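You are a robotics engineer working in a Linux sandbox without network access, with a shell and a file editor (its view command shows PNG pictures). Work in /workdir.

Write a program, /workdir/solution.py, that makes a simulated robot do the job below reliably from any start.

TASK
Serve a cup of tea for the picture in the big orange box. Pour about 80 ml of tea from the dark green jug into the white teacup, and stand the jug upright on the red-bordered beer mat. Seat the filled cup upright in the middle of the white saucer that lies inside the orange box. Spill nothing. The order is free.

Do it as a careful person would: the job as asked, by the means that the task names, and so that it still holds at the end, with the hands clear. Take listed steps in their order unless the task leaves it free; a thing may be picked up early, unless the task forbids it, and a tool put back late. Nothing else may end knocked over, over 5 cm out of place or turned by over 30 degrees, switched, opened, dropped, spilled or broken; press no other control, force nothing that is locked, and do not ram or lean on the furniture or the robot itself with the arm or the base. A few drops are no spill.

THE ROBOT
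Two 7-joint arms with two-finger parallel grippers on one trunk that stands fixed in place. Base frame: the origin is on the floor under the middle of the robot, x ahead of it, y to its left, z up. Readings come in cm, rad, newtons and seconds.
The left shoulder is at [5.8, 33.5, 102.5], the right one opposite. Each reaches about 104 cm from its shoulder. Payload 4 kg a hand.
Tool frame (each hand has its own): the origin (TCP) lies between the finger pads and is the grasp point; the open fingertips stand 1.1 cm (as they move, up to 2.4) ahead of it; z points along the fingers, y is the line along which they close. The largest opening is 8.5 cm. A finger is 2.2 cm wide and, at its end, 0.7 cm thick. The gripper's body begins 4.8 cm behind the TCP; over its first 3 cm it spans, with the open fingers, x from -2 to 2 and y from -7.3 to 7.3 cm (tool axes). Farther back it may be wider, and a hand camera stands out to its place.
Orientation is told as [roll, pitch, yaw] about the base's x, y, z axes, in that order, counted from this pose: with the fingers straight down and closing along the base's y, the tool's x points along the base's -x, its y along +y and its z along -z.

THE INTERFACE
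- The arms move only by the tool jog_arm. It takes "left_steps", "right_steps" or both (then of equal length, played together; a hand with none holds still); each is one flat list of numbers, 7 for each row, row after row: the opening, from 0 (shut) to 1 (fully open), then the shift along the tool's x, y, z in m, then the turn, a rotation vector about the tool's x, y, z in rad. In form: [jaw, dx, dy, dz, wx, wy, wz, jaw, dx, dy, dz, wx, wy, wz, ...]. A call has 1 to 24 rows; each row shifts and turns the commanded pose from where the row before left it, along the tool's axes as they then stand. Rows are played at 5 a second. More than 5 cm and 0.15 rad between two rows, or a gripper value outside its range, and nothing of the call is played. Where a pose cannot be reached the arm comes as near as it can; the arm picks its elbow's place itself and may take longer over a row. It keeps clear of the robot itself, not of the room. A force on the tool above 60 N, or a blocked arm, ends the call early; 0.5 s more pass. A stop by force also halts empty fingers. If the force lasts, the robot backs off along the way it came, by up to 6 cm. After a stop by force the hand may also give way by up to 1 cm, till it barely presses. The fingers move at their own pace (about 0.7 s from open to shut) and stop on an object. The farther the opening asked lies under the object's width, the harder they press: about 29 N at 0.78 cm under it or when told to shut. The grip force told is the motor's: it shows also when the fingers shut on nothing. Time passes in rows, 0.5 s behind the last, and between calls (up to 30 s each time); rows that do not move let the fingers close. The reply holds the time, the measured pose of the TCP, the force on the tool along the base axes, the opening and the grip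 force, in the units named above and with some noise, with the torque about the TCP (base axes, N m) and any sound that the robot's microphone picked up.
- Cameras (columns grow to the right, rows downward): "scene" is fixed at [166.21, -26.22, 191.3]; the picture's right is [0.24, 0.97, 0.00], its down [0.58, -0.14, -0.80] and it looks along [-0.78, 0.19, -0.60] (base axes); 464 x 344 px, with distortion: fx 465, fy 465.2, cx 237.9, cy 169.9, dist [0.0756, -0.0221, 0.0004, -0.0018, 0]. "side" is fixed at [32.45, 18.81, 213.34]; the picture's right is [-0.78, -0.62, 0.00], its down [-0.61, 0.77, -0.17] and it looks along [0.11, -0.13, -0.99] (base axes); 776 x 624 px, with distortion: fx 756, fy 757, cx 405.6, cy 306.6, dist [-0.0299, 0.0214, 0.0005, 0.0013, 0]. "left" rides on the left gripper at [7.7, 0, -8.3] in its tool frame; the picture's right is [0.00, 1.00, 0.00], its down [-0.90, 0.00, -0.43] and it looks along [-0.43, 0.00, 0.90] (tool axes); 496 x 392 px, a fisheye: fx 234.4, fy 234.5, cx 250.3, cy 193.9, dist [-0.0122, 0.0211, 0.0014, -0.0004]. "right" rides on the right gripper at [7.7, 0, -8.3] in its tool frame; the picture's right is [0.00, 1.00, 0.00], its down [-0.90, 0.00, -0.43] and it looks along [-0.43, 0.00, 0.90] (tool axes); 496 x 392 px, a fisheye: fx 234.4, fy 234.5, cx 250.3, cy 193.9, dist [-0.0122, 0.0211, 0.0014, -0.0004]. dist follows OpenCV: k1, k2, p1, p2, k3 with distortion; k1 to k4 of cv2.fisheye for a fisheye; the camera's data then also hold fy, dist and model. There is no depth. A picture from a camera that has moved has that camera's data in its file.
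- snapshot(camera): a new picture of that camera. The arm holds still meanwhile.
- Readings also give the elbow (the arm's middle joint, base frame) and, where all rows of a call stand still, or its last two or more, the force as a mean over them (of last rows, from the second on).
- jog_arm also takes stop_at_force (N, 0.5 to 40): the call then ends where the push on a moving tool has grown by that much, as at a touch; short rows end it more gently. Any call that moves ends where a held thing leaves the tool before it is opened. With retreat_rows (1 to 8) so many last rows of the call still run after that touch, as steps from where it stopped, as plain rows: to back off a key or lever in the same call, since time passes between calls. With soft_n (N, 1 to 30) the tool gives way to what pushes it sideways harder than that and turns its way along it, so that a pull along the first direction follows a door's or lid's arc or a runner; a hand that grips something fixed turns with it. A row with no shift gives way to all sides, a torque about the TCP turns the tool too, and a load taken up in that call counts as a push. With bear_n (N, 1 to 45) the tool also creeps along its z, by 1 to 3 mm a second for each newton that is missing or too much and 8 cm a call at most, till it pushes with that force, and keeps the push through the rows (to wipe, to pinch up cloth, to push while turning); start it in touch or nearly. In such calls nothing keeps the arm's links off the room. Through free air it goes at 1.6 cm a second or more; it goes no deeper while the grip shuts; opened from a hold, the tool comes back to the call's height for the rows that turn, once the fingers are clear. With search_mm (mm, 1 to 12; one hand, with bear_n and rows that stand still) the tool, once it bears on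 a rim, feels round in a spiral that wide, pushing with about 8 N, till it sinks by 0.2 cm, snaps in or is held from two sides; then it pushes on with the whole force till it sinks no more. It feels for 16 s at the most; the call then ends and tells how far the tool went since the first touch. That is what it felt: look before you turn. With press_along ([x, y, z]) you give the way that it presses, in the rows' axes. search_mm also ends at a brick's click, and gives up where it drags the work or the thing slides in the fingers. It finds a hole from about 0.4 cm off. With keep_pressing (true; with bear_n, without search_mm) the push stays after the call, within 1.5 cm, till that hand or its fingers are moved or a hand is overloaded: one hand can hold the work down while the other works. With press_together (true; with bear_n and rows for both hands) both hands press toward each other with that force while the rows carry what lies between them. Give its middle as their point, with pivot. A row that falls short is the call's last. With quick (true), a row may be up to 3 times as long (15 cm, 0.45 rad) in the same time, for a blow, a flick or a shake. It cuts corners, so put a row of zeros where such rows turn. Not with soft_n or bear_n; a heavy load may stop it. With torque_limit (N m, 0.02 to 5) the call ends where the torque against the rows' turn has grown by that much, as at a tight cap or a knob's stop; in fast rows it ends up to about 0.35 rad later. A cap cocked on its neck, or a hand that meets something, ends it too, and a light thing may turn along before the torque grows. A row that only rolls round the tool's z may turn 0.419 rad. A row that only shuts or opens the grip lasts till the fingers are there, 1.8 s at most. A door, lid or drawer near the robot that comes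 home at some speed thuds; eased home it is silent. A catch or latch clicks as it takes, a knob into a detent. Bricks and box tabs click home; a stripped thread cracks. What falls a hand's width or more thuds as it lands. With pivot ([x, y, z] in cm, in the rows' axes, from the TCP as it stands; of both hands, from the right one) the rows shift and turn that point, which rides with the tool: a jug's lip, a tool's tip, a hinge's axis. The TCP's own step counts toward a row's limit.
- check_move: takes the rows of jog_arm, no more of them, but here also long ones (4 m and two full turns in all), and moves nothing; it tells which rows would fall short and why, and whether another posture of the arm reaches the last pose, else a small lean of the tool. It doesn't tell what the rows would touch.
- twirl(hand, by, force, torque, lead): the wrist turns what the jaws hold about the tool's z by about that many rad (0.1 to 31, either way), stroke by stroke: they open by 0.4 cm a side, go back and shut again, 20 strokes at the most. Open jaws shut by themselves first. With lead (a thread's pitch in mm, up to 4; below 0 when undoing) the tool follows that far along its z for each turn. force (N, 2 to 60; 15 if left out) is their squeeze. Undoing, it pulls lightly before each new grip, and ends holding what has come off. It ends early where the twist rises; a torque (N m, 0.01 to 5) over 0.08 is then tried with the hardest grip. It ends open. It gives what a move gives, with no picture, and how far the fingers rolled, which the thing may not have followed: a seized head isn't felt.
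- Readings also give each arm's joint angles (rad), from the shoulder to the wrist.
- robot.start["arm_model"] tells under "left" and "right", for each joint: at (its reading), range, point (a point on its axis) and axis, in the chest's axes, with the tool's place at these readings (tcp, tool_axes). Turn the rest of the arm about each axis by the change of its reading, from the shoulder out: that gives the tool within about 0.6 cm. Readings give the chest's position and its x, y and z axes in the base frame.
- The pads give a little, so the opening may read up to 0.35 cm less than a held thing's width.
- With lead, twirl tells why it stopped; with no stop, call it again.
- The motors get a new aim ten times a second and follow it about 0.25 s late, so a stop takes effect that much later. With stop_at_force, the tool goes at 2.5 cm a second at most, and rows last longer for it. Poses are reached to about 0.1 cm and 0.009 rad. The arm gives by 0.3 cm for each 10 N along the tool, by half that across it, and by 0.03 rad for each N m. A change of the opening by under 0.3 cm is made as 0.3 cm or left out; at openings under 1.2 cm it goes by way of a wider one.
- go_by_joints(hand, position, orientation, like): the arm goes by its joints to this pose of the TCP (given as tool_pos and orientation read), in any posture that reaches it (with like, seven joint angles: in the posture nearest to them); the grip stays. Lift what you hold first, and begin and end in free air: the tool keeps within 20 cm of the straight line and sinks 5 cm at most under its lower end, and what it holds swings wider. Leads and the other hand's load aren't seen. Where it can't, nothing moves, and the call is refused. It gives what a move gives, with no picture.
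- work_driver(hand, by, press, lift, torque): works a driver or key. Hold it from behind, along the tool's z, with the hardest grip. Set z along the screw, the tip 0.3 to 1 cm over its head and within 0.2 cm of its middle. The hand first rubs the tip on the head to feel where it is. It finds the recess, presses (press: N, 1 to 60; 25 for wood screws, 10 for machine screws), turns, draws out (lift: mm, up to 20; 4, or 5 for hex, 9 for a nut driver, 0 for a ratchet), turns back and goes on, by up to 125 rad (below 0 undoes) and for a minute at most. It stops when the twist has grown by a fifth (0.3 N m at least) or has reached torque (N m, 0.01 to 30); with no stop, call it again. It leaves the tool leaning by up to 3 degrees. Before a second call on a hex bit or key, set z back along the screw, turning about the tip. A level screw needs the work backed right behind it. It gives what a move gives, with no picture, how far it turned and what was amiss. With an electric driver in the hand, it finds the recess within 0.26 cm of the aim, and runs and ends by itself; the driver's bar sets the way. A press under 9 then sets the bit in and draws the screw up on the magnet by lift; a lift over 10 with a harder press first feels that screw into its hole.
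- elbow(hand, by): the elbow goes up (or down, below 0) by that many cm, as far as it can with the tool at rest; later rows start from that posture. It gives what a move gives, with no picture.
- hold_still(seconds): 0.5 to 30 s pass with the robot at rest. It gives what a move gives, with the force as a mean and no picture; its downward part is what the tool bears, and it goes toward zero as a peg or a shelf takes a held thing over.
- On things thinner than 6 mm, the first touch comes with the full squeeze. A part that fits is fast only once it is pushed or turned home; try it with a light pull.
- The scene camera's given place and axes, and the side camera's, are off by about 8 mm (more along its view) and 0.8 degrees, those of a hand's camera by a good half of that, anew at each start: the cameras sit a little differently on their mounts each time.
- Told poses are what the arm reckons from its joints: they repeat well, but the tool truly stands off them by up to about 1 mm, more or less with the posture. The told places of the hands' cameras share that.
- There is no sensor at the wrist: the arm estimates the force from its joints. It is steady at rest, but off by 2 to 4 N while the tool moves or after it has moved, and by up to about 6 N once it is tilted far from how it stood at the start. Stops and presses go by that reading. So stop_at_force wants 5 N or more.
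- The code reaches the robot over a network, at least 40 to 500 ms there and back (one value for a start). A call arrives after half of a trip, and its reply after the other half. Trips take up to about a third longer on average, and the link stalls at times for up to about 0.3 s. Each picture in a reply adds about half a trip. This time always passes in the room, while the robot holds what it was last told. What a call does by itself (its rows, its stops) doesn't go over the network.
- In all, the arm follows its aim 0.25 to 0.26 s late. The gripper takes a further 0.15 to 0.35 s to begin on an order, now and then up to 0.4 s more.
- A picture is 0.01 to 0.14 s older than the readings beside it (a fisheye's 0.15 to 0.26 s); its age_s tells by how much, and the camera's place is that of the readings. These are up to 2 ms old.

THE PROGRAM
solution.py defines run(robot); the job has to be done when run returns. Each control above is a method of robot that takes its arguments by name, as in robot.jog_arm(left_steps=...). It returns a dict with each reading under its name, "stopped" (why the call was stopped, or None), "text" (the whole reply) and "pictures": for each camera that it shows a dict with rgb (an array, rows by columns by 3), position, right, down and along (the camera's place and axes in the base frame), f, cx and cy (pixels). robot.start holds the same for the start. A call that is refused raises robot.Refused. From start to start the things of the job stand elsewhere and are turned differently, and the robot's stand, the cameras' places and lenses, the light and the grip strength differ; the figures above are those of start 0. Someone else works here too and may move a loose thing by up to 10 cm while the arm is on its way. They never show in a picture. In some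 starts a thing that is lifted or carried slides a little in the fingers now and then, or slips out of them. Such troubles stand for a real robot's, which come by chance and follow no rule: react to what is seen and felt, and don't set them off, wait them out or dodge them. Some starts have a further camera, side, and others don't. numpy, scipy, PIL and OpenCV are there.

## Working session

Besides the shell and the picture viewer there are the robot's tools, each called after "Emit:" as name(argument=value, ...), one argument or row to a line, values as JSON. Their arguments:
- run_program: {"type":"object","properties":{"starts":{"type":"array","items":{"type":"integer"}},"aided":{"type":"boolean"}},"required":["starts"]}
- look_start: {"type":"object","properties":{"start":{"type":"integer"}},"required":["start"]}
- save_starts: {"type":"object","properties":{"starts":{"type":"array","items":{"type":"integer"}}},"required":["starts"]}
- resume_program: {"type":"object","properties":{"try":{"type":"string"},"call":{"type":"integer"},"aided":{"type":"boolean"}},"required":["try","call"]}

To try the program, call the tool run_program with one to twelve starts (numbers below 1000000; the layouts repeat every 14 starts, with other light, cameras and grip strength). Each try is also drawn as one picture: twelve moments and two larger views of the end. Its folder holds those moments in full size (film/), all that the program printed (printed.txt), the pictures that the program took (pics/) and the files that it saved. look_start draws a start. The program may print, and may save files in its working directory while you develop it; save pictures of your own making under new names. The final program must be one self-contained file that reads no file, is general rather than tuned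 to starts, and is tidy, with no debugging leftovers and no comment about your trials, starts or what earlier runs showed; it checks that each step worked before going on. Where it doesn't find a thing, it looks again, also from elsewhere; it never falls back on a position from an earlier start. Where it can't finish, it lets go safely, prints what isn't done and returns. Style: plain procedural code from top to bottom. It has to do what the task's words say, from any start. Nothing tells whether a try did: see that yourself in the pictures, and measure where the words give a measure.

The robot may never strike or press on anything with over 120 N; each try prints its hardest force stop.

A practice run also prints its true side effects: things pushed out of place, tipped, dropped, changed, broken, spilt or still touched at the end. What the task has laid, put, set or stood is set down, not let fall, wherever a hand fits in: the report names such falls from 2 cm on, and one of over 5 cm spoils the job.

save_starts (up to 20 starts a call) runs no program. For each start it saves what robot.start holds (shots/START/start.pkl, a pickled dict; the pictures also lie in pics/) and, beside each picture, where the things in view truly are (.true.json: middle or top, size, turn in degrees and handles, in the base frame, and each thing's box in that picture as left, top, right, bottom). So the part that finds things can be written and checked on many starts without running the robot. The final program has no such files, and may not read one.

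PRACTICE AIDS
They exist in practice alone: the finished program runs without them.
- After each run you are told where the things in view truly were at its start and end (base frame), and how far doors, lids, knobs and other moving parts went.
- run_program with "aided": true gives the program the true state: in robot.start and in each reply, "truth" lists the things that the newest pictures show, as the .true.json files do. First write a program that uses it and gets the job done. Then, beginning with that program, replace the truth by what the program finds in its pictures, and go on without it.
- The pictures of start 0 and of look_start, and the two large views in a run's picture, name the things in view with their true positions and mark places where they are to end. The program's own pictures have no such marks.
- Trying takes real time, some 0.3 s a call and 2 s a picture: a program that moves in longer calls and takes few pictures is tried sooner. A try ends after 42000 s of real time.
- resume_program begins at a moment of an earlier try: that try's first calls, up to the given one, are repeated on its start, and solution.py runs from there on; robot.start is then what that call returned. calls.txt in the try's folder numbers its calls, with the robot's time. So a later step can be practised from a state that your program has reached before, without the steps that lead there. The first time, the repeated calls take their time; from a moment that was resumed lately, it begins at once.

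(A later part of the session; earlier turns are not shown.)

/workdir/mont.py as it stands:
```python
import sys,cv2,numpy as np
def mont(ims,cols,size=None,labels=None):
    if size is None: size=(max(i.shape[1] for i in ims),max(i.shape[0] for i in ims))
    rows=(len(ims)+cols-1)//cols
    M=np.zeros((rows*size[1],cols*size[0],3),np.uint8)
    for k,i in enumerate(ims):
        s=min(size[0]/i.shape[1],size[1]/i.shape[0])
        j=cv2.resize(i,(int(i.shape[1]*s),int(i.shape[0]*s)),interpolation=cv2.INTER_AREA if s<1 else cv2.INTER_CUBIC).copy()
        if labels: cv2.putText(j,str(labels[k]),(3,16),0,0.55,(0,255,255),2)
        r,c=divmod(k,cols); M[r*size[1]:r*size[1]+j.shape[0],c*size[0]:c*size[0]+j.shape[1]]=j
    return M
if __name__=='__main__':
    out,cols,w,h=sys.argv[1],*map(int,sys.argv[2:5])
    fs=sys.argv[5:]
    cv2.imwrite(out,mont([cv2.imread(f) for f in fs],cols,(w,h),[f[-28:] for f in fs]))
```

```bash
cd /workdir && cat src/d_move.py src/e_see.py src/f_find.py
```

```text
# ---------------------------------------------------------------- moving

OPEN, SHUT = 1.0, 0.0


def take_in(world, reply):
    """Note the readings of a reply."""
    for hand in HANDS:
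        if hand + "_tool_pos" in reply:
            tool = shift(*reply[hand + "_tool_pos"])
            tool[:3, :3] = Rotation.from_euler("xyz", reply[hand + "_orientation"]).as_matrix()
            world["tool"][hand] = tool @ FINGERS_DOWN
            world["joints"][hand] = np.array(reply[hand + "_joint angles"])
            world["width"][hand] = reply[hand + "_width"]
    return reply


def play(robot, world, hand, poses, **options):
    """Move the tool through the poses, a row for each. Returns why it was stopped, or None."""
    for first in range(0, len(poses), 24):
        rows, last = [], world["tool"][hand]
        for pose in poses[first:first + 24]:
            step = np.linalg.inv(last) @ pose
            rows += [world["jaw"][hand], *(step[:3, 3] / 100), *rotation_vector(step)]
            last = pose
        reply = take_in(world, robot.jog_arm(**{hand + "_steps": [float(x) for x in rows]}, **options))
        if reply["stopped"]:
            return reply["stopped"]
        if miss(world["tool"][hand], last) > 2.0:
            raise Trouble(f"the {hand} hand fell short of its aim")
    return None


def glide(robot, world, hand, poses, step=1.5, turn=0.06, **options):
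    """Move the tool in straight lines through the poses, if the arm has room for that."""
    rows, last = [], world["tool"][hand]
    for pose in poses:
        rows += list(between(last, pose, step, turn))
        last = pose
    stopped = play(robot, world, hand, rows, **options)
    if stopped:
        raise Trouble(f"the {hand} hand was stopped: {stopped}")


def set_jaw(robot, world, hand, opening):
    world["jaw"][hand] = opening
    play(robot, world, hand, [world["tool"][hand]] * 5)


def swing(robot, world, hand, end):
    """Bring the arm to a posture in a straight line of its joints."""
    begin = world["joints"][hand]
    count = int(np.ceil(np.abs(end - begin).max() / 0.7))
    for k in range(1, count + 1):
        joints = begin + (end - begin) * k / count
        (tool,), (points,), _ = forward(world["arms"][hand], joints[None])
        angles = Rotation.from_matrix((tool @ FINGERS_DOWN)[:3, :3]).as_euler("xyz")
        reply = take_in(world, robot.go_by_joints(hand=hand, position=tool[:3, 3].tolist(),
                                                  orientation=angles.tolist(), like=joints.tolist()))
        if reply["stopped"] or np.linalg.norm(reply[hand + "_elbow"] - points[3]) > 3.5:
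            raise Trouble(f"the {hand} arm did not reach its posture: {reply['stopped']}")


def travel(robot, world, hand, goal):
    """Bring the empty hand to a posture, round whatever is in the way; if the robot refuses, by a wider way."""
    for spare in (0.5, 2.0, 3.5):
        route = joint_route(world, hand, goal, spare)
        if route is None:
            break
        try:
            for end in route:
                swing(robot, world, hand, end)
            return
        except robot.Refused:
            continue
    raise Trouble(f"no clear way for the {hand} arm")


def draw_back(robot, world, hand):
    """Draw a hand that is close to the box straight away from it, by the way on which it gets clear soonest."""
    way, heading = np.meshgrid(np.arange(13.0), np.arange(16) * np.pi / 8)
    tools = shift(way * np.cos(heading), way * np.sin(heading)) @ world["tool"][hand]
    gaps = gap_to_box(world["box"], apply(tools, HAND_BALLS[:, :3])) - HAND_BALLS[:, 3]
    lack = np.square(np.minimum(gaps - 6, 0)).sum(-1)
    best = lack.sum(1).argmin()
    if lack[best, 0] > 0:
        glide(robot, world, hand, [tools[best, lack[best].argmin()]], step=0.8)


def park(robot, world, hand):
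    if np.abs(parking(world, hand) - world["joints"][hand]).max() > 0.25:
        travel(robot, world, hand, parking(world, hand))
# ---------------------------------------------------------------- seeing
# A model of a thing is a list of cues. A cue is a line of points on the thing, with two offsets
# across that line as the camera sees it; the colour at the first offset should exceed that at the
# second in a given sense. Colours are logarithms, so exposure and colour cast drop out.

LIGHTER, REDDER = np.array([0.33, 0.34, 0.33]), np.array([1.0, -2.0, 1.0])
GREENER, WHITER, ORANGER = np.array([-1.0, 1.0, 0.0]), np.array([-1.0, 0.3, 0.7]), np.array([1.0, -0.6, -0.15])


def read_view(picture):
    eye = shift(*picture["position"])
    eye[:3, :3] = Rotation.from_matrix(np.transpose([picture[axis] for axis in ("right", "down", "along")])).as_matrix()
    colour = np.log(cv2.GaussianBlur(picture["rgb"].astype(np.float32), (0, 0), 0.7) + 10)
    lens = [picture["f"], picture.get("fy", picture["f"]), picture["cx"], picture["cy"]]
    return {"eye": eye, "colour": colour, "lens": np.float32(lens), "bend": np.float32(picture.get("dist", [0] * 5)),
            "fisheye": picture.get("model") == "fisheye", "depth": np.full(colour.shape[:2], 1000, np.float32)}


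def project(view, points):
    """Pixels of points that are given in the camera's frame."""
    x, y, z = np.moveaxis(points.astype(np.float32), -1, 0)
    k = view["bend"]
    if view["fisheye"]:
        radius = np.hypot(x, y) + 1e-6
        angle = np.arctan2(radius, z)
        square = angle * angle
        scale = angle * (1 + square * (k[0] + square * (k[1] + square * (k[2] + square * k[3])))) / radius
        u, v, outside = x * scale, y * scale, angle > 1.04
    else:
        x, y = x / np.maximum(z, 1), y / np.maximum(z, 1)
        square = x * x + y * y
        scale = 1 + square * (k[0] + square * (k[1] + square * k[4]))
        u = x * scale + 2 * k[2] * x * y + k[3] * (square + 2 * x * x)
        v = y * scale + 2 * k[3] * x * y + k[2] * (square + 2 * y * y)
        outside = square > 1.2
    fx, fy, cx, cy = view["lens"]
    return np.where(outside, np.float32(-9), u * fx + cx), v * fy + cy


def hide(view, balls):
    """The view with what lies behind these balls marked as hidden."""
    fx, fy, cx, cy = view["lens"]
    rows, columns = view["depth"].shape
    u, v = np.meshgrid((np.arange(1.5, columns, 4) - cx) / fx, (np.arange(1.5, rows, 4) - cy) / fy)
    radius = np.hypot(u, v) + 1e-6
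    angle = radius if view["fisheye"] else np.arctan(radius)
    rays = np.stack([np.sin(angle) * u / radius, np.sin(angle) * v / radius, np.cos(angle)], -1)
    centres = apply(np.linalg.inv(view["eye"]), balls[:, :3])
    along, distance = rays @ centres.T, np.linalg.norm(centres, axis=1)
    met = (along > 0) & (distance ** 2 - along ** 2 < balls[:, 3] ** 2) & (distance > balls[:, 3])
    depth = np.where(met, distance, 1000).min(-1).astype(np.float32)
    return dict(view, depth=cv2.resize(depth, (columns, rows), interpolation=cv2.INTER_NEAREST))


def colour_at(view, points):
    """Colours at rows of points in the camera's frame; nan where they are hidden or out of the picture."""
    u, v = project(view, points)
    colour = cv2.remap(view["colour"], u, v, cv2.INTER_LINEAR, borderValue=[np.nan] * 3)
    colour[cv2.remap(view["depth"], u, v, cv2.INTER_NEAREST) ** 2 < (points * points).sum(-1)] = np.nan
    return colour


def ring(radius, z, count=36, start=0.0, end=2 * np.pi):
    angle = start + (end - start) * (np.arange(count) + 0.5) / count
    return (np.c_[radius * np.cos(angle), radius * np.sin(angle), np.full(count, z)],
            np.c_[-np.sin(angle), np.cos(angle), np.zeros(count)])


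def line(corners, step):
    points, tangents = [], []
    for a, b in itertools.pairwise(np.array(corners, float)):
        count = int(np.ceil(np.linalg.norm(b - a) / step))
        points += [a + (b - a) * (k + 0.5) / count for k in range(count)]
        tangents += [(b - a) / np.linalg.norm(b - a)] * count
    return np.array(points), np.array(tangents)


def agreement(view, cues, poses):
    """How well each cue is borne out (-1 to 1) at each pose, and how much of it is in sight."""
    poses = (np.linalg.inv(view["eye"]) @ poses).astype(np.float32)
    scores, seen = [], []
    for (points, tangents), first, second, sense, clear in cues:
        points = apply(poses, np.float32(points))
        across = np.cross(np.float32(tangents) @ np.swapaxes(poses[:, :3, :3], 1, 2), -points)
        across /= np.sqrt((across * across).sum(-1, keepdims=True)) + 1e-6
        here, there = colour_at(view, points + first * across), colour_at(view, points + second * across)
        step = np.abs(here - there) @ np.float32(LIGHTER) if sense is None else (here - there) @ np.float32(sense)
        visible = np.isfinite(step)
        step = np.where(visible, step / (np.abs(step) + clear), 0)
        seen.append(visible.mean(1))
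        scores.append(step.mean(1) / np.maximum(seen[-1], 0.5))
    return np.transpose(scores), np.transpose(seen)


def settle(rate, pose, spread, count=240):
    """The pose near this one that rates best, by sampling ever closer round the best samples."""
    middle, scatter = np.zeros(6), np.diag(np.square(spread))
    for _ in range(7):
        trials = CHANCE.multivariate_normal(middle, scatter, count, method="eigh")
        best = trials[np.argsort(-rate(pose @ small_motion(trials)))[:count // 10]]
        middle, scatter = best.mean(0), 1.3 * np.cov(best.T) + 0.08 * scatter
    return pose @ small_motion(middle)


def finger_cues(slack):
    """The outline of the open hand as its camera sees it, dark on the room; in the tool's frame."""
    pad = [(1.1, 4.96, 0.3), (1.1, 4.96, 1.05), (1.1, 4.26, 1.05), (-1.1, 4.26, 1.05), (-1.1, 4.26, -2.4)]
    knuckle = [(1.95, 2.85, -4.65), (1.95, 2.05, -5.6)]
    palm = [(0.2, 2.38, -4.9), (0.95, 1.56, -4.9), (1.4, 1.42, -4.9), (1.38, 0.75, -4.9), (1.0, 0, -4.9)]
    return [(line((np.array(corners) * [1, side, 1])[::side], 0.2), slack * size, -slack * size, LIGHTER, 0.4)
            for corners, size in ((pad[:4], 1.0), (pad[3:], 1.0), (knuckle, 0.6), (palm, 0.6)) for side in (1, -1)]


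def camera_error(views):
    """How the hand seems displaced in its camera's pictures; the views are in the tool's frame."""
    usual, pose = np.array([0.5, 0.5, 0.5, 0.008, 0.008, 0.008]), np.eye(4)
    for slack, spread, count in ((0.25, usual * [1.2, 1.2, 1.2, 0, 0, 1], 800), (0.07, usual * [0.2, 0.2, 0.2, 0.5, 0.5, 1], 300)):
        def rate(poses):
            score = np.mean([agreement(view, finger_cues(slack), poses)[0] for view in views], (0, 2))
            return score - 0.004 * np.square(np.c_[poses[:, :3, 3], rotation_vector(poses)] / usual).sum(1)
        pose = settle(rate, pose, spread, count)
    return pose
# ---------------------------------------------------------------- finding

# Half of the jug's rim, from the handle to the lip.
JUG_RIM = np.array([(3.06, 0), (2.83, 1.18), (2.16, 2.17), (1.18, 2.85), (0, 3.09), (-1.0, 2.9), (-2.0, 2.3),
                    (-3.0, 1.37), (-3.55, 0.65), (-3.8, 0.15)])
JUG_OUTLINE = np.r_[JUG_RIM, JUG_RIM[::-1] * [1, -1]] @ [[1, 0, -0.065], [0, 1, 0]] + [0, 0, 8.35]
HANDLES = {"jug": [(3.5, 0, 7.85), (4.8, 0, 8.0), (5.7, 0, 7.4), (6.15, 0, 6.3), (5.9, 0, 4.3)],
           "cup": [(4.4, 0, 5.0), (5.6, 0, 5.3), (6.6, 0, 4.7), (6.95, 0, 3.6), (6.4, 0, 2.4)]}
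AIM_ERRORS = 0.013 * np.array([(x + y / 2, 0.87 * y) for x in range(-3, 4) for y in range(-3, 4) if abs(x + y) < 4])
DEBUG = []
SURE = {"jug": 0.36, "cup": 0.24, "mat": 0.45, "saucer": 0.52}


def body_cues(name, slack):
    """What tells where the thing stands; slack is how far off (cm) it may be tried."""
    count = 24 if slack > 0.25 else 60
    if name == "cup":
        rim = ring(3.9, 6.05, count)
        return [(rim, 0, -0.2 - 2 * slack, REDDER, 0.4), (rim, 0, 0.2 + 2 * slack, REDDER, 0.4)]
    if name == "jug":
        rim = ring(2.87, 8.5, count)
        return [(rim, 0.15 - slack, 0.15 + slack, GREENER - 0.5 * LIGHTER, 0.3), (rim, -0.3, 1.5, GREENER - 0.5 * LIGHTER, 0.3),
                (rim, 0, -0.25 - 2 * slack, LIGHTER + 0.5 * GREENER, 0.25), (rim, -2.0, 1.5, -LIGHTER, 0.4)]
    if name == "saucer":
        rim = ring(7.2, 2.25, count)
        return [(rim, -0.1 - slack, -0.1 + slack, None, 0.15), (rim, -0.9, 0.9, WHITER, 0.2)]
    square = np.array([(1, -1, 0), (1, 1, 0), (-1, 1, 0), (-1, -1, 0), (1, -1, 0)])
    border, edge = (line(square * half + [0, 0, MAT_HEIGHT], 8 * half / count) for half in (3.8, 4.65))
    return [(border, 0, -0.3 - 2 * slack, REDDER - LIGHTER, 0.2), (edge, -slack - 0.1, slack + 0.1, WHITER + LIGHTER, 0.4)]


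def turn_cues(name, slack):
    """What tells how a jug or cup is turned."""
    handle = line(HANDLES[name], 0.3)
    sense = GREENER - 0.5 * LIGHTER if name == "jug" else WHITER + 0.5 * LIGHTER
    cues = [(handle, 0, side * (0.45 + 2 * slack), sense, 0.3) for side in (1, -1)]
    if name == "jug":
        spout = line(JUG_OUTLINE[6:-6], 0.3)
        cues.append((spout, -slack, slack, sense, 0.3))
    return cues


def peaks(poses, scores, count, gap):
    """The best poses, no two of them nearer than gap."""
    found = []
    while len(found) < count and scores.max() > -9:
        found.append(poses[np.argmax(scores)])
        scores = np.where(apart(poses, found[-1]) < gap, -9, scores)
    return found


def rated(view, cues, poses):
    return np.concatenate([agreement(view, cues, poses[k:k + 4000])[0].mean(1) for k in range(0, len(poses), 4000)])


def sharpness(view, pose):
    """How fine a step (cm) the view shows at that pose."""
    return np.clip(np.linalg.norm(pose[:3, 3] - view["eye"][:3, 3]) / 250, 0.08, 0.24)


def find(view, name, places):
    """The thing's likeliest pose near these poses, and how sure that is."""
    if name == "mat":
        places = np.concatenate([places @ spin(2, yaw) for yaw in np.arange(6) * np.pi / 12])
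    results, turn = [], 0.1 * (name == "mat")
    for pose in peaks(places, rated(view, body_cues(name, 0.35), places), 4, 2.5):
        for slack, spread in ((0.24, [0.5, 0.5, 0, 0, 0, turn]), (sharpness(view, pose), [0.1, 0.1, 0, 0, 0, turn / 3])):
            cues = body_cues(name, slack)
            pose = settle(lambda poses: rated(view, cues, poses), pose, spread, 100)
        scores, seen = agreement(view, cues, pose[None])
        results.append((pose, (scores.mean() + scores.min()) / 2 * (0.3 + 0.7 * seen.min())))
    return max(results, key=lambda result: result[1])


def find_turn(view, name, pose, known):
    """The jug's or cup's pose, turned as its handle shows. A known yaw gives way only to plain evidence."""
    turns = np.radians(np.arange(-180, 180, 1.5))
    scores, seen = np.mean(agreement(view, turn_cues(name, sharpness(view, pose)), pose @ spin(2, turns)), 2)
    best = np.argmax(scores + known * (np.abs(turns) < 0.3) * (0.4 - 0.28 * seen[len(turns) // 2]))
    return pose if known and scores[best] < 0.3 else pose @ spin(2, turns[best])


def box_edges(step):
    """Each edge of the box: a point on it, the normals of the two faces that meet there, and its line."""
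    corners = np.array([(x, side * half, z) for x, half in ((0, BOX_HALF), (BOX_DEPTH, BOX_BACK_HALF))
                        for side in (-1, 1) for z in (BOX_UNDERSIDE, BOX_TOP)])
    faces = [(0, 1, 3, 2), (4, 6, 7, 5), (0, 4, 5, 1), (2, 3, 7, 6), (0, 2, 6, 4), (1, 5, 7, 3)]
    normals = {}
    for face in faces:
        for a, b in itertools.pairwise(face + face[:1]):
            normals[a, b] = np.cross(corners[face[1]] - corners[face[0]], corners[face[2]] - corners[face[1]])
    return [(corners[a], normals[a, b], normals[b, a], line(corners[[a, b]], step)) for a, b in normals if a < b]


def box_score(views, poses, slack, step, creases=0.0):
    """How well the views show the box's edges at these poses. Along its outline it is more orange than what lies round it."""
    total = np.zeros(len(poses))
    for view in views:
        eye = (np.linalg.inv(poses) @ view["eye"])[:, :3, 3]
        for centre, first, second, edge in box_edges(step):
            first, second = (eye - centre) @ first > 0, (eye - centre) @ second > 0
            for weight, sense, usual in ((1.0 * first - second, ORANGER, 0.0), (creases * first * second, None, 0.2)):
                rows = np.flatnonzero(weight)
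                if len(rows):
                    score, seen = agreement(view, [(edge, -slack, slack, sense, 0.2)], poses[rows])
                    total[rows] += weight[rows] * (score * np.maximum(seen, 0.5) - usual * seen)[:, 0]
    return total


def box_cover(views, poses):
    """How orange the views show the box's boards at these poses."""
    boards = np.float32([(x, (BOX_HALF + (BOX_BACK_HALF - BOX_HALF) * x / BOX_DEPTH) * y, z)
                         for x in np.linspace(3, BOX_DEPTH - 3, 5) for y in np.linspace(-1, 1, 6)
                         for z in np.linspace(BOX_FLOOR, BOX_TOP, 5 if abs(y) == 1 else 2)])
    total = 0.0
    for view in views:
        colour = colour_at(view, apply(np.float32(np.linalg.inv(view["eye"]) @ poses), boards))
        orange = np.nan_to_num(np.tanh(4.4 * (colour @ np.float32(ORANGER) - 1.72)))
        total = total + (4 * orange - np.abs(orange)).mean(1)
    return total


def places_round(pose, xs, ys, z, step=0.6):
    x, y = np.meshgrid(np.arange(*xs, step), np.arange(*ys, step))
    return pose @ shift(x.ravel(), y.ravel(), z - pose[2, 3])


def box_match(views, poses, slack):
    """The box's score in all the views. A fixed camera's aim is a little off, so it may be corrected at a price."""
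    total = 0.0
    for view in views:
        errors = np.zeros((1, 2)) if view["fisheye"] else AIM_ERRORS
        aims = view["eye"] @ small_motion(np.pad(errors, ((0, 0), (3, 1)))) @ np.linalg.inv(view["eye"])
        scores = box_score([view], (aims[:, None] @ poses).reshape(-1, 4, 4), slack, 6.0, 1.0).reshape(len(aims), -1)
        total = total + (scores - 400 * np.square(errors).sum(1, keepdims=True)).max(0)
    return total


def find_box(views):
    """The box's pose and how sure it is. Its outline is matched; a saucer inside tells its opening from its side."""
    floor = places_round(np.eye(4), (0, 120), (-120, 120), COUNTER_Z + BOX_FLOOR, 1.0)
    saucer = sum(cv2.dilate(rated(view, body_cues("saucer", 0.45), floor).reshape(240, 120), np.ones((13, 13))).clip(0.25)
                 - 0.25 for view in views)

    def saucer_score(poses):
        x, y = (poses @ shift(BOX_DEPTH / 4))[:, :2, 3].astype(int).T
        return saucer[(y + 120).clip(0, 239), x.clip(0, 119)]

    x, y, yaw = np.meshgrid(np.arange(10, 111, 4.0), np.arange(-100, 101, 4.0), np.radians(np.arange(-84, 85, 6.0)))
    poses = upright(x.ravel(), y.ravel(), COUNTER_Z, yaw.ravel()) @ shift(-BOX_DEPTH / 2)
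    poses = poses[np.linalg.inv(poses)[:, 0, 3] < -15]
    found = np.array([settle(lambda trials: box_match(views, trials, 1.5) + box_cover(views, trials), pose, [3, 3, 0, 0, 0, 0.06], 50)
                      for pose in peaks(poses, box_score(views, poses, 3.5, 7.0) + box_cover(views, poses) + saucer_score(poses), 10, 6.0)])
    scores = box_match(views, found, 1.5), saucer_score(found), box_cover(views, found)
    DEBUG.append((found, *scores))
    scores = scores[0] + 2 * scores[1] + scores[2]
    return settle(lambda trials: box_match(views, trials, 0.8), found[scores.argmax()], [1, 1, 0, 0, 0, 0.02], 80), scores.max()


def fit_box(views, pose, rough):
    """The box's pose near this one that fits these close views, and that keeps near the rough one where they tell little."""
    def rate(poses):
        return box_score(views, poses, 0.4, 3.0) - 0.015 * apart(poses, rough) ** 2 - 40 * yaw_of(np.linalg.inv(rough) @ poses) ** 2

    return settle(rate, pose, [1.5, 1.5, 0, 0, 0, 0.03], 160)


def fit_rim(view, name, pose):
    """The pose near this one, at any height, that best fits the rim of a jug or cup close by; and how well."""
    for slack, spread, count in ((0.3, 0.6, 400), (0.07, 0.15, 200)):
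        cues = body_cues(name, slack) if name == "cup" else [(line(JUG_OUTLINE[1:-1], 0.25), -slack, slack, GREENER, 0.3)]
        pose = settle(lambda poses: rated(view, cues, poses), pose, [spread, spread, spread, 0, 0, 0], count)
    return pose, rated(view, cues, pose[None])[0]


def tea_in_cup(view, cup, least):
    """The tea (ml, no less than least) by where it darkens the cup's far wall, and how plain that is."""
    cup, _ = fit_rim(view, "cup", cup)
    x, y = (np.linalg.inv(cup) @ view["eye"])[:2, 3]
    wall = ring(3.6, 0.0, 40, np.arctan2(-y, -x) - 1.1, np.arctan2(-y, -x) + 1.1)
    amounts = np.arange(least, 190.0)
    scores = rated(view, [(wall, 0.1, -0.1, LIGHTER, 0.3)], cup @ shift(z=EMPTY_LEVEL + amounts / ML_PER_CM))
    return amounts[scores.argmax()], scores.max()
```

```bash
cd /workdir && cat src/g_look.py src/h_job.py
```

```text
# ---------------------------------------------------------------- looking

THINGS = ("jug", "cup", "mat", "saucer")
# Each thing's rim: its radius, its height, and how steeply (the sine) a view must come down on it to be of use.
RIMS = {"jug": (JUG_RADIUS, JUG_HEIGHT, 0.6), "cup": (CUP_RADIUS, CUP_HEIGHT, 0.5),
        "mat": (MAT_SIDE / 2, MAT_HEIGHT, 0.45), "saucer": (SAUCER_RADIUS, SAUCER_HEIGHT, 0.45)}
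# Where to look, in the box's frame: beside the box, and inside it.
COUNTER_SPOTS = np.array([(18, 56, 0), (30, 48, 0), (10, 70, 0), (32, 70, 0), (6, 44, 0), (18, -56, 0), (18, 56, 0)])
BOX_SPOTS = np.array([(11, 0, 0), (14, 6, 0), (14, -6, 0), (22, 0, 0)]) + [0, 0, BOX_FLOOR]


def body_balls(world):
    """Balls that cover the whole robot."""
    return np.concatenate([rest_of_robot(world, hand) for hand in HANDS])


def room_view(robot, world, camera):
    """A new view from any camera, at the place that is told for it, with the robot itself hidden."""
    view = hide(read_view(robot.snapshot(camera=camera)["pictures"][camera]), body_balls(world))
    return dict(view, slack=1.2 if camera in HANDS else 2.0)


def locate_box(robot, world):
    """Find the box in all cameras' pictures, or else draw the hands back and look again; get the hands clear of it."""
    for _ in range(4):
        views = {camera: room_view(robot, world, camera) for camera in world["cameras"]}
        box, score = find_box(list(views.values()))
        if score > 2.5:
            world.update(box=box, box_views=list(views.values()), watch=(views["scene"], fit_box([dict(views["scene"], slack=1.0)], box)))
            world["lost"].discard("box")
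            for hand in HANDS:
                draw_back(robot, world, hand)
            return
        for hand in HANDS:
            glide(robot, world, hand, [shift(-3) @ world["tool"][hand]], step=0.5, stop_at_force=6)
    raise Trouble("the orange box is not to be found")


def check_box(robot, world):
    """The box stands loose. It has moved if its outline is no longer where the fixed camera saw it."""
    (first, box), now = world["watch"], room_view(robot, world, "scene")
    depth = np.minimum(first["depth"], now["depth"])
    before, after = (box_score([dict(view, depth=depth)], box[None], 1.0, 2.0)[0] for view in (first, now))
    if after < 0.6 * before - 0.1:
        world["lost"] |= {"box", "saucer"}
        raise Trouble("the box has been moved")


def hand_view(robot, world, hand):
    """A new view from the hand's camera. Its true seat is measured on the open hand, in the plainest views of that."""
    view, seat = read_view(robot.snapshot(camera=hand)["pictures"][hand]), world["seat"][hand]
    if not world["held"]:
        views = world["finger_views"][hand] + [dict(view, eye=seat)]
        error = camera_error(views)
        world["finger_views"][hand] = sorted(views, key=lambda each: rated(each, finger_cues(0.07), error[None])[0])[-4:]
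        world["true_seat"][hand] = np.linalg.inv(error) @ seat
    return dict(view, eye=view["eye"] @ np.linalg.inv(seat) @ world["true_seat"][hand])


def doubt_of(view, name, places):
    """How poorly the view tells about the thing at these places: the farther and the flatter, the worse."""
    _, height, steep = RIMS[name]
    offset = view["eye"][:3, 3] - places[..., :3, 3] - [0, 0, height]
    distance = np.linalg.norm(offset, axis=-1)
    return np.where(offset[..., 2] > steep * distance, distance ** 2 / np.maximum(offset[..., 2], 1), np.inf)


def in_sight(world, view, name, places, doubt):
    """At which of these places the view would show the thing with less than that doubt, and not behind the box."""
    points = places[:, :3, 3] + [0, 0, 2]
    return (doubt_of(view, name, places) < doubt) & (line_of_sight(world, view["eye"][:3, 3], points) > 0.8)


def plain_to_see(world, view, name):
    """Whether the view would show all of the thing well if it still stood where it did."""
    outline = world[name] @ shift(*ring(RIMS[name][0], 0.0, 8)[0].T)
    seen = agreement(view, body_cues(name, 0.35), world[name][None])[1]
    return seen.min() > 0.9 and in_sight(world, view, name, outline, 55).all()


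def search_areas(world, name, gone):
    """Where the thing may stand, and how sure a find there must be: where it stood, round there, and if lost, anywhere."""
    if name in world:
        for half, sure in ((0.61, 0.8 * SURE[name]), (13, SURE[name] + 0.1 * (not gone))):
            yield places_round(world[name], (-half, half), (-half, half), world[name][2, 3]), sure
    if name in world["lost"] and name != "saucer":
        yield places_round(world["box"], (-4, 52), (-96, 96), COUNTER_Z), SURE[name] + 0.02
    if name in world["lost"] and name in ("cup", "saucer"):
        yield places_round(world["box"], (3, 36), (-20, 20), COUNTER_Z + BOX_FLOOR + SAUCER_WELL * (name == "cup")), SURE[name]


def note_thing(world, view, name):
    """Bring a thing's pose up to date from a view; if it should be plain to see and isn't, it counts as lost."""
    lost = name in world["lost"]
    gone, pose, margin = lost or plain_to_see(world, view, name), None, 0.0
    for places, sure in search_areas(world, name, gone):
        places = places[in_sight(world, view, name, places, 80 if lost else 60)]
        if len(places) and margin < 0.15:
            found, score = find(view, name, places)
            if score - sure > margin and doubt_of(view, name, found) < 85:
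                pose, margin = found, score - sure
    if pose is None:
        world["lost"] |= {name} if gone else set()
        return
    doubt = doubt_of(view, name, pose)
    if lost or doubt < world["doubt"][name] + 10 or apart(pose, world[name]) > 0.6 + doubt / 25:
        if name in HANDLES:
            pose = find_turn(view, name, upright(*pose[:3, 3], yaw_of(world.get(name, pose))), name in world)
        world[name], world["doubt"][name] = pose, doubt
        world["lost"].discard(name)


def note_things(world, view):
    """Look for all things but the held one. The robot and what it holds hide them; jug and cup hide the mat."""
    held = world["held"] and world["held"]["thing"]
    balls = [body_balls(world)] + [placed(BALLS[held], held_pose(world)) for _ in BALLS.keys() & {held}]
    for name in THINGS:
        if name == "mat":
            balls += [placed(BALLS[tall], world[tall]) for tall in BALLS.keys() - world["lost"] - {held}]
        if name != held:
            note_thing(world, hide(view, np.concatenate(balls)), name)


def look(robot, world, hand):
    view = hand_view(robot, world, hand)
    if world["held"]:
        check_grip(world, view)
    note_things(world, view)
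    return view


def look_round(robot, world, hand):
    """Look at the things and at the box. A view from the empty hand also helps to place the box."""
    check_box(robot, world)
    view = look(robot, world, hand)
    if not world["held"]:
        world["box_views"].append(dict(hide(view, body_balls(world)), slack=0.4))
        world["box"] = fit_box(world["box_views"], world["box"])


def held_pose(world):
    return world["tool"][world["held"]["hand"]] @ np.linalg.inv(world["held"]["grasp"])


def check_grip(world, view):
    """The jug tapers, so the opening tells when it slides. The cup's slide is seen, and allowed for."""
    held = world["held"]
    pose, score = fit_rim(view, held["thing"], held_pose(world))
    offset = (np.linalg.inv(held_pose(world)) @ pose)[:3, 3]
    narrowed = abs(world["width"][held["hand"]] - held["width"])
    if held["thing"] == "jug":
        if narrowed > 0.1 or np.linalg.norm(offset[:2]) > 1.2:
            raise Trouble("the jug has slid in the fingers")
    elif narrowed > 0.6 or score < 0.25:
        raise Trouble("the cup is not where it was in the fingers")
    elif np.linalg.norm(offset - held.setdefault("offset", offset)) > 0.35:
        held["grasp"] = shift(*held["offset"] - offset) @ held["grasp"]
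        held["slid"] += np.linalg.norm(offset - held["offset"])


def look_at(robot, world, target):
    """Bring a hand's camera to where it sees the target well, each time from another side, and look."""
    inside = target[2] > COUNTER_Z + 3
    leans, distance = ((52, 40, 64), 22) if inside else ((12, 27, 42), 32)
    options = []
    for hand in HANDS:
        joints, scores = plan_vantage(left_to(world, hand), hand, target, leans, distance)
        options += [(score + CHANCE.uniform(0, 1) + (hand == world["hand"]), hand, posture)
                    for posture, score in zip(joints, scores)]
    if options:
        _, hand, posture = max(options, key=lambda option: option[0])
        take_turn(robot, world, hand)
        travel(robot, world, hand, posture)
        look_round(robot, world, hand)


def take_turn(robot, world, hand):
    """Get the other arm out of this one's way."""
    world["hand"] = hand
    park(robot, world, other(hand))


def survey(robot, world):
    """Look for whatever is lost: where it was last seen, then from place to place."""
    for name in THINGS:
        targets = list(apply(world["box"], BOX_SPOTS if name == "saucer" else COUNTER_SPOTS))
        for target in [world[name][:3, 3]] + targets if name in world else targets:
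            if name in world["lost"]:
                look_at(robot, world, target)
    if world["lost"]:
        raise Trouble("not to be found: " + ", ".join(sorted(world["lost"])))
# ---------------------------------------------------------------- handling

GRIP_WIDTHS = {"jug": (6.25, 7.0), "cup": (7.5, 8.35)}


def pick(robot, world, job):
    """Take the job's thing, with a look at it on the way in, and lift it a little."""
    hand, name, grasp = job["hand"], job["thing"], job["plan"]["grasp"]
    planned = world[name]
    travel(robot, world, hand, job["plan"]["first"])
    for short, glance in ((4.5, look_round), (0.0, look)):
        glance(robot, world, hand)
        if name in world["lost"] or apart(world[name], planned) > 1.5 or abs(yaw_of(np.linalg.inv(planned) @ world[name])) > 0.25:
            raise Trouble(f"the {name} does not stand as it did")
        tool = world[name] @ grasp
        if short:
            glide(robot, world, hand, [tool @ shift(z=-STAND_OFF)])
        glide(robot, world, hand, [tool @ shift(z=-short)], step=0.5, stop_at_force=9)
    set_jaw(robot, world, hand, SHUT)
    world["held"] = {"hand": hand, "thing": name, "grasp": grasp, "width": world["width"][hand], "slid": 0.0,
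                     "trail": [world["joints"][hand]]}
    if not GRIP_WIDTHS[name][0] < world["width"][hand] < GRIP_WIDTHS[name][1]:
        raise Trouble(f"the fingers did not shut on the {name}'s body")
    look(robot, world, hand)
    glide(robot, world, hand, [shift(z=CARRY_HEIGHT) @ world["tool"][hand]], step=0.5)
    world["held"]["trail"] = [world["joints"][hand]]


def can_stand(world, pose):
    """Whether a thing that is held at this pose can be set straight down: beside the box, where the counter is known to be."""
    (x, y, z), *seen = (np.linalg.inv(world["box"]) @ [pose, world["jug"], world["cup"], world["mat"]])[:, :3, 3]
    return x > 0 and BOX_HALF + 4 < abs(y) < max(63, *np.abs(seen)[:, 1]) and z < 6


def legs_of(world, job):
    """The way from here up to the pour or the setting down, in short legs: rows of tool poses, then any postures."""
    plan, here = job["plan"], station_of(held_pose(world))
    way = plan["way"][:-3 if job["use"] == "pour" else -2 if "path" in plan else -1].copy()
    way[0] = [*here[:3], way[0, 3] + wrap(here[3] - way[0, 3]), 0.0]
    tools = pose_at(spread(way[None], 1.2, 0.05)[0]) @ world["held"]["grasp"]
    return np.array_split(tools, np.ceil(len(tools) / 8)) + list(plan.get("path", [])[1:])


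def layout(world, job):
    """What a job's plan rests on: where the other things stand, and how far the held one has slid."""
    slid = world["held"]["slid"] if world["held"] else 0.0
    return np.array([world[name] for name in THINGS if name != job["thing"]] + [shift(2 * slid)])


def carry(robot, world, job):
    """Carry the held thing on, with a look after each leg; plan anew when something has moved."""
    hand, held = job["hand"], world["held"]
    needed = {job["onto"], "cup" if job["use"] == "pour" else None}
    legs = legs_of(world, job)
    for _ in range(80):
        look_round(robot, world, hand)
        if held["slid"] > 0.8 and can_stand(world, held_pose(world)):
            raise Trouble(f"the {job['thing']} has slid in the fingers")
        if world["lost"] & needed:
            raise Trouble("no longer in sight: " + ", ".join(sorted(world["lost"])))
        moved = apart(layout(world, job), job["layout"]).max()
        if moved > 0.8:
            plan = choose(plan_job(dict(world, margin=-0.7), hand, job, plan_from_hand(world, hand, job["thing"], held["grasp"])))
            if plan:
                job.update(plan=plan, layout=layout(world, job))
                legs = legs_of(world, job)
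            elif moved > 1.6:
                raise Trouble(f"no way on with the {job['thing']}")
        if not legs:
            return
        leg = legs.pop(0)
        if leg.ndim == 1:
            swing(robot, world, hand, leg)
        else:
            glide(robot, world, hand, leg, step=2.0, turn=0.1)
        held["trail"].append(world["joints"][hand])
    raise Trouble(f"the way with the {job['thing']} does not end")


def tip_jug(robot, world, tip, pace):
    """Tip the held jug about its lip over the cup, at that pace (rad a row)."""
    held, now = world["held"], tilt_of(held_pose(world))
    tips = np.linspace(now, tip, int(abs(tip - now) / pace) + 2)[1:]
    glide(robot, world, held["hand"], pose_at(pour_station(*held["pouring"], tips)) @ held["grasp"], step=2.0, turn=0.1)


def pour(robot, world, hand):
    """Tip the jug in small steps, watching the tea rise in the cup, then right it and measure."""
    cup, tip = world["cup"], max(world["tipped"] - 0.1, np.radians(25))
    world["held"]["pouring"] = cup, yaw_of(held_pose(world))
    tip_jug(robot, world, 0.0, 0.035)
    tip_jug(robot, world, tip, 0.035)
    while True:
        view = look(robot, world, hand)
        if "cup" in world["lost"] or apart(world["cup"], cup) > 1.0:
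            raise Trouble("the cup has shifted during the pour")
        note_tea(world, view)
        lacking = WANTED_ML - AFTERFLOW_ML - world["ml"]
        if lacking < 3 or tip >= POUR_TIP[-1]:
            break
        step = np.clip(0.7 * lacking / ML_PER_RAD, 0.015, 0.13)
        world["tipped"] = tip = min(max(tip, world["tipped"]) + step, POUR_TIP[-1])
        tip_jug(robot, world, tip, 0.014)
        world["ml"] += ML_PER_RAD * step * (world["ml"] > 0)
        robot.hold_still(seconds=2.0)
    tip_jug(robot, world, 0.0, 0.04)
    robot.hold_still(seconds=1.0)
    note_tea(world, look(robot, world, hand))


def note_tea(world, view):
    """Take the level over where it is plain. The bend at the cup's bottom looks like a level under 20 ml."""
    ml, plain = tea_in_cup(view, world["cup"], max(world["ml"] - 30, 10))
    if plain > 0.36 and ml > 20:
        world["ml"] = ml


def set_down(robot, world, z):
    """Lower the held thing till it stands on something at about that height, and open the fingers."""
    hand, held = world["held"]["hand"], world["held"]
    if world["width"][hand] > 4:
        lowest = shift(z=z - 0.8 - held_pose(world)[2, 3]) @ world["tool"][hand]
        for _ in range(2):
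            play(robot, world, hand, between(world["tool"][hand], lowest, 0.12), stop_at_force=6)
            if held_pose(world)[2, 3] < z + 0.3:
                break
    world[held["thing"]] = upright(*held_pose(world)[:2, 3], z, yaw_of(held_pose(world)))
    world["doubt"][held["thing"]], world["held"] = np.inf, None
    set_jaw(robot, world, hand, OPEN)


def put(robot, world, job):
    """Stand the held thing on its goal, draw the hand back and see how it stands."""
    hand, goal = job["hand"], goal_of(world, job)
    over = upright(*goal[:2], held_pose(world)[2, 3], yaw_of(held_pose(world)))
    glide(robot, world, hand, [over @ world["held"]["grasp"], upright(*goal + [0, 0, 1.2], yaw_of(over)) @ world["held"]["grasp"]],
          step=0.5)
    set_down(robot, world, goal[2])
    glide(robot, world, hand, backing_off(world["tool"][hand][None])[0, [3, -1]], step=1.0)
    world["lost"].add(job["thing"])
    look(robot, world, hand)


def do_job(robot, world, job):
    job["layout"] = layout(world, job)
    take_turn(robot, world, job["hand"])
    pick(robot, world, job)
    carry(robot, world, job)
    if job["use"] == "pour":
        while wants_tea(world):
            pour(robot, world, job["hand"])
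        job.update(use="move", plan=dict(job["plan"], way=job["plan"]["way"][-4:]))
        carry(robot, world, job)
    put(robot, world, job)


def let_go(robot, world):
    """Stand whatever is still held where it is safe, and lift the open hand clear of the things."""
    hand, held = world["hand"], world["held"]
    if held:
        if "pouring" in held and tilt_of(held_pose(world)) > 0.05 and world["width"][hand] > 4:
            tip_jug(robot, world, 0.0, 0.06)
        while world["width"][hand] > 4 and held["trail"] and not can_stand(world, held_pose(world)):
            swing(robot, world, hand, held["trail"].pop())
        in_box = abs((np.linalg.inv(world["box"]) @ held_pose(world))[1, 3]) < BOX_HALF
        set_down(robot, world, COUNTER_Z + (BOX_FLOOR + SAUCER_WELL) * in_box)
        world["lost"].add(held["thing"])
    rise = COUNTER_Z + CLEAR_HEIGHT + 2 - world["tool"][hand][2, 3]
    if held or rise > 1:
        glide(robot, world, hand, [shift(z=max(rise, 7.0 * bool(held))) @ world["tool"][hand]], step=0.8)


# ---------------------------------------------------------------- the whole job

def begin(robot):
    """All that is known about the robot and the room, as it is at the start."""
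    world = {"arms": {hand: read_arm(robot.start, hand) for hand in HANDS}, "joints": {}, "tool": {}, "width": {},
             "jaw": dict.fromkeys(HANDS, OPEN), "hand": HANDS[0], "held": None, "ml": 0.0, "tipped": 0.0,
             "lost": {"box", *THINGS}, "doubt": {}, "cameras": list(robot.start["pictures"]),
             "seat": {}, "true_seat": {}, "finger_views": {}}
    take_in(world, robot.start)
    for hand in HANDS:
        view = read_view(robot.start["pictures"][hand])
        world["seat"][hand] = np.linalg.inv(world["tool"][hand]) @ view["eye"]
        world["finger_views"][hand] = [dict(view, eye=world["seat"][hand])]
    return world


def work(robot, world):
    """Do job after job till a last look at the jug shows that nothing is left to do."""
    looked_back = False
    for _ in range(20):
        try:
            let_go(robot, world)
            if "box" in world["lost"]:
                locate_box(robot, world)
            survey(robot, world)
            if next_goal(world):
                job = next_job(world)
                print(f"The {job['hand']} hand is to {job['use']} the {job['thing']}.")
                do_job(robot, world, job)
            elif looked_back:
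                return
            else:
                looked_back = True
                world["lost"].add("jug")
        except (Trouble, robot.Refused) as trouble:
            print("Trouble:", trouble)


def left_undone(world):
    def stands_on(name, base, within):
        return not world["lost"] & {name, base} and apart(world[name], world[base]) < within

    checks = {f"the cup holds about {world['ml']:.0f} ml of tea": abs(world["ml"] - WANTED_ML) < 12,
              "the jug does not stand on the beer mat": stands_on("jug", "mat", ON_MAT),
              "the cup does not sit in the middle of the saucer": stands_on("cup", "saucer", ON_SAUCER)}
    return [fault for fault, good in checks.items() if not good]


def run(robot):
    world = begin(robot)
    work(robot, world)
    try:
        let_go(robot, world)
        if "box" in world:
            park(robot, world, world["hand"])
    except (Trouble, robot.Refused) as trouble:
        print("Trouble:", trouble)
    faults = left_undone(world)
    print("Not done: " + "; ".join(faults) if faults else f"Done, with about {world['ml']:.0f} ml of tea in the cup.")
```

```bash
cd /workdir && cat devrun.py fake.py dv.py tl.py ed.py
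```

```text
import pickle,sys,time,traceback,builtins
np.set_printoptions(precision=2,suppress=True,linewidth=200)
LOG=[];TRUE={};WORLD=[None];T0=time.time()
def true_things(T):
    w={}
    for n,k,o in (('water jug','jug',1.65),('teacup','cup',1.7),('beer mat','mat',0),('saucer','saucer',0)):
        if n not in T: continue
        t=T[n];a=np.radians(t['yaw']);w[k]=upright(t['centre'][0]-o*np.cos(a),t['centre'][1]-o*np.sin(a),t['foot_top_z'][0],a)
    return w
def state(w):
    if w is None: return {}
    return {k:(dict(v) if isinstance(v,dict) else set(v) if isinstance(v,set) else v) for k,v in w.items() if k not in ('arms','box_views','finger_views')}
class Spy:
    def __init__(s,robot): s.r=robot;s.start=robot.start;s.Refused=robot.Refused;s.note('start','',{},robot.start,{})
    def note(s,n,tag,k,r,w):
        LOG.append((n,tag,k,r,w))
        for t in r.get('truth') or []: TRUE[t['name']]=t
        extra=[l for l in r['text'].split('\n') if not l.startswith(('left_','right_','chest','time','left joints allow','right joints allow'))]
        if n in('jog_arm','go_by_joints') and (extra or r['stopped']) and not (r['stopped'] and 'set_down' in tag and 'force' in r['stopped']): print('   [%d %s]'%(len(LOG)-1,tag),'; '.join(x[:70] for x in extra))
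    def __getattr__(s,n):
        def f(**k):
            fr=sys._getframe(1);tags=[]
            while fr and fr.f_code.co_name!='run': tags.append(fr.f_code.co_name);fr=fr.f_back
            tag='/'.join(t for t in tags[::-1] if t not in ('hand_view','look','play','glide','do_job','main_run','work'));w=state(WORLD[0])
            try: r=getattr(s.r,n)(**k)
            except s.Refused as e:
                print('   REFUSED [%d]'%len(LOG),tag,str(e)[:80],w['joints'][w['hand']],np.array(k.get('like',[])));raise
            s.note(n,tag,k,r,w);return r
        return f
main_run=run;_begin=begin
def begin(robot): WORLD[0]=_begin(robot);return WORLD[0]
def run(robot):
    try: main_run(Spy(robot))
    except Exception: traceback.print_exc(file=sys.stdout)
    finally:
        LOG.append(('end','',{},{},state(WORLD[0])));[pickle.dump(LOG[k:k+100],open('log%02d.pkl'%(k//100),'wb')) for k in range(0,len(LOG),100)]
        print('calls',len(LOG),'pics',sum(l[0]=='snapshot' for l in LOG),'real %.0f'%(time.time()-T0))
# kinematic stand-in: fake.py PART NPARTS [noise]
exec(open('dv.py').read())
import builtins
class Fake:
    class Refused(Exception): pass
    def __init__(s,n):
        s.start=start(n);s.W=true_world(n);s.q=s.W['joints'];s.w={h:8.52 for h in HANDS};s.held=None;s.t=0;s.ml=0;s.low=9;s.rng=np.random.default_rng(n)
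    def tool(s,h): return forward(s.W['arms'][h],s.q[h][None])[0][0]
    def step(s,h):
        if s.held:
            s.W[s.held[0]]=s.tool(h)@s.held[1]
            if s.held[0]=='jug': s.ml=max(s.ml,215*(tilt_of(s.W['jug'])-.93))
        r=arm_room(s.W,h,s.q[h][None])[0][0];f=sys._getframe(2);tag=[]
        while f.f_code.co_name!='run': tag.append(f.f_code.co_name);f=f.f_back
        if r<s.low: s.low=r;s.where=('/'.join(tag[::-1][1:]),h,s.q[h].round(2),round(s.t))
    def reply(s,stop=None):
        r={'stopped':stop}
        for h in HANDS:
            t,p,_=forward(s.W['arms'][h],s.q[h][None]);r.update({h+'_tool_pos':t[0,:3,3],h+'_orientation':Rotation.from_matrix((t[0]@FINGERS_DOWN)[:3,:3]).as_euler('xyz'),h+'_joint angles':s.q[h],h+'_width':s.w[h],h+'_elbow':p[0,3]})
        return r
    def jog_arm(s,**k):
        h='left' if 'left_steps' in k else 'right';t=s.tool(h);s.t+=.7
        for row in np.reshape(k[h+'_steps'],(-1,7)):
            assert np.linalg.norm(row[1:4])<=.05 and np.linalg.norm(row[4:])<=.15,row
            t=t@small_motion(np.r_[row[1:4]*100,row[4:]]);s.t+=.2;a=s.W['arms'][h]
            for _ in range(2): s.q[h]=np.clip(s.q[h]+joint_step(a,s.q[h][None],t[None])[0],a['low'],a['high'])
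            if row[0]<.5 and not s.held:
                n=min(BALLS,key=lambda n:apart(s.W[n],t));s.held=n,np.linalg.inv(s.tool(h))@s.W[n];s.w[h]=6.5 if n=='jug' else 7.95
            if row[0]>.5 and s.held: P=s.W[s.held[0]];s.W[s.held[0]]=upright(*P[:2,3],101.2 if P[2,3]>99 else 94.2 if apart(P,s.W['mat'])<5 else 94,yaw_of(P));s.held=None;s.w[h]=8.52
            s.step(h)
            if s.held and 'stop_at_force' in k and s.W[s.held[0]][2,3]<(101.2 if s.W[s.held[0]][2,3]>99 else 94.1): return s.reply('force')
        return s.reply()
    def go_by_joints(s,hand,position,orientation,like):
        a=s.q[hand];s.t+=1+np.abs(like-a).max()/.3
        for k in np.linspace(0,1,6): s.q[hand]=a+(like-a)*k;s.step(hand)
        return s.reply()
    def hold_still(s,seconds): s.t+=seconds
N=float(sys.argv[3]) if len(sys.argv)>3 else .3
def look(robot,world,hand):
    robot.t+=1
    for n in THINGS:
        if n!=(world['held'] or {}).get('thing') and (n in world['lost'] or apart(robot.W[n],world['tool'][hand])<25):
            d=apart(robot.W[n],world['tool'][hand])+10;world[n]=shift(*robot.rng.normal(size=2)*N*min(d,40)/40)@robot.W[n];world['lost'].discard(n)
def locate_box(robot,world): world['box']=robot.W['box']@shift(*robot.rng.normal(size=2)*N)
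hide=lambda *a:None;fit_box=lambda v,p,s:p
def tea_in_cup(v,c,l): return R.ml,.5
for n in (LAY[int(sys.argv[1])::int(sys.argv[2])] if len(sys.argv)<5 else map(int,sys.argv[4:])):
    R=Fake(n);out=[];print=lambda *a:out.append(' '.join(map(str,a)).replace('The ','').replace(' hand is to','').replace(' the',''));t0=time.time();run(R);print=builtins.print
    print(n,' | '.join(out),'t=%.0f cpu=%.0f low %.1f jug %.1f cup %.1f'%(R.t,time.time()-t0,R.low,apart(R.W['jug'],R.W['mat']),apart(R.W['cup'],R.W['saucer'])),R.where,flush=True)
# dev helpers for vision
import glob
for f in sorted(glob.glob('src/[a-y]_*.py')): exec(open(f).read())
exec(open('devlib.py').read())
from mont import mont
def getlog(run): return sum([pickle.load(open(f,'rb')) for f in sorted(glob.glob(f'runs/{run}/log*.pkl'))],[])
def tool_of(r,h):
    t=shift(*r[h+'_tool_pos']);t[:3,:3]=Rotation.from_euler('xyz',r[h+'_orientation']).as_matrix();return t@FINGERS_DOWN
def snaps(run):
    "(index,tag,camera,picture,last readings,truth dict)"
    L=getlog(run);T={};out=[];R={}
    for i,(n,t,k,r) in enumerate(L):
        if 'left_tool_pos' in r or 'right_tool_pos' in r: R={**R,**{a:b for a,b in r.items() if a!='pictures'}}
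        T={**T,**{x['name']:x for x in r.get('truth') or []}}
        for c,p in (r.get('pictures') or {}).items(): out.append((i,t or n,c,p,R,T))
    return out
def draw(pic,view,items,z=1,gamma=0.7):
    im=cv2.resize((((pic['rgb'][...,::-1]/255.)**gamma)*255).astype(np.uint8),None,fx=z,fy=z,interpolation=cv2.INTER_CUBIC)
    for cues,pose,col in items:
        for (P,_),*_ in cues:
            u,v=project(view,apply(np.linalg.inv(view['eye'])@pose,P))
            for a,b in zip(u,v): cv2.circle(im,(int(((a+.5)*z-.5)*8),int(((b+.5)*z-.5)*8)),6,col,-1,cv2.LINE_AA,3)
    return im
def calib(S,h):
    vs=[]
    for i,t,c,p,R,T in S:
        if c==h and R[h+'_width']>8.4 and not t.endswith((' at','open','near')):
            v=read_view(p);v['eye']=np.linalg.inv(tool_of(R,h))@v['eye'];vs.append(v)
    return camera_error(vs[-5:]),vs
def cview(x,E):
    i,t,c,p,R,T=x;v=read_view(p)
    if c in HANDS: v['eye']=tool_of(R,c)@np.linalg.inv(E[c])@np.linalg.inv(tool_of(R,c))@v['eye']
    return v
def rect(v,P,z,half,px=400,g=0.6):
    a=np.linspace(-half,half,px);X=np.stack(np.broadcast_arrays(a[None],-a[:,None],z),-1)
    col=np.exp(colour_at(v,apply(np.linalg.inv(v['eye'])@P,X)))-10
    im=np.ascontiguousarray((np.clip(np.nan_to_num(col)/255,0,1)**g*255).astype(np.uint8)[...,::-1])
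    for x in range(-int(half),int(half)+1):
        for y in range(-int(half),int(half)+1):
            cv2.circle(im,(round((x+half)/(2*half)*(px-1)),round((y+half)/(2*half)*(px-1))),2 if x*y==0 else 1,(255,255,0),-1)
    return im
def robot_balls(d,arms):
    B=[arms['left']['trunk']]
    for h in HANDS:
        _,pts,_=forward(arms[h],np.array(d[h+'_joint angles'])[None])
        B+=[np.c_[link_centres(pts)[0],ARM_BALLS[:,3]],np.c_[apply(tool_of(d,h),HAND_BALLS[:,:3]),HAND_BALLS[:,3]]]
    return np.concatenate(B)
def load(run):
    "snapshots: (index,tag,view corrected,picture,world before,world after,true things)"
    L=getlog(run);T={};out=[]
    for i,(n,tag,k,r,w) in enumerate(L[:-1]):
        T.update({x['name']:x for x in r.get('truth') or []})
        if n=='snapshot':
            c=k['camera'];p=r['pictures'][c];v=read_view(p);a=L[i+1][4]
            if c in HANDS: v['eye']=v['eye']@np.linalg.inv(a['seat'][c])@a['true_seat'][c]
            out.append((i,tag,v,p,w,a,true_things(T)))
    return out
def recal(run):
    "snapshots as load(), but with the camera seats fitted anew on all free views"
    L=getlog(run);w=L[-1][4];seat={}
    for h in HANDS:
        V=[dict(read_view(L[0][3]['pictures'][h]),eye=w['seat'][h])]+[dict(read_view(r['pictures'][h]),eye=w['seat'][h]) for n,tag,k,r,ww in L[:-1] if n=='snapshot' and k['camera']==h and not ww['held'] and ww['width'][h]>8.3 and not tag.startswith('pick')]
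        seat[h]=np.linalg.inv(camera_error(V[:8]))@w['seat'][h]
    T={};out=[]
    for i,(n,tag,k,r,ww) in enumerate(L[:-1]):
        T.update({x['name']:x for x in r.get('truth') or []})
        if n=='snapshot' and k['camera'] in HANDS:
            c=k['camera'];p=r['pictures'][c];v=read_view(p);v['tool']=v['eye']@np.linalg.inv(w['seat'][c]);v['eye']=v['tool']@seat[c];v['hand']=c
            out.append((i,tag,v,p,dict(ww,arms={h:read_arm(L[0][3],h) for h in HANDS}),L[i+1][4],true_things(T)))
    return out
exec(open('dv.py').read())
L=getlog(sys.argv[1]);a,b=(int(x) for x in (sys.argv[2:4] or (0,9999)));T={};t=0
for i,(n,tag,k,r,w) in enumerate(L[:-1]):
    T.update({x['name']:x for x in r.get('truth') or []});t=r.get('time_s',t)
    if not a<=i<b: continue
    o=''
    if n=='snapshot':
        W=true_things(T);v=L[i+1][4];held=(v.get('held') or {}).get('thing')
        for m in ('jug','cup','mat','saucer','box'):
            if m in v and m in W and m!=held: o+=' %s %.1f,%.1f,%d'%(m[0]+'?'*(m in v['lost']),*(v[m]-W[m])[:2,3],np.degrees(wrap(yaw_of(v[m])-yaw_of(W[m]))) if m in('jug','cup','box') else 0)
        o+=' ml %.0f tip %.0f'%(v['ml'],np.degrees(v['tipped']))
        if held: o+=' slid %.1f w %.2f'%(v['held']['slid'],v['width'][v['hand']])
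    if n=='snapshot' or r['stopped'] or len(sys.argv)>4: print(i,t,n[:4],tag,r['stopped'] or '',o)
def sub(f,*pairs):
    s=open('src/'+f).read()
    for a,b in zip(pairs[::2],pairs[1::2]):
        if isinstance(a,tuple):
            i=s.index(a[0]);j=s.index(a[1],i) if a[1] else len(s);s=s[:i]+b+s[j:]
        else:
            assert s.count(a)==1,(f,a,s.count(a));s=s.replace(a,b)
    open('src/'+f,'w').write(s)
```

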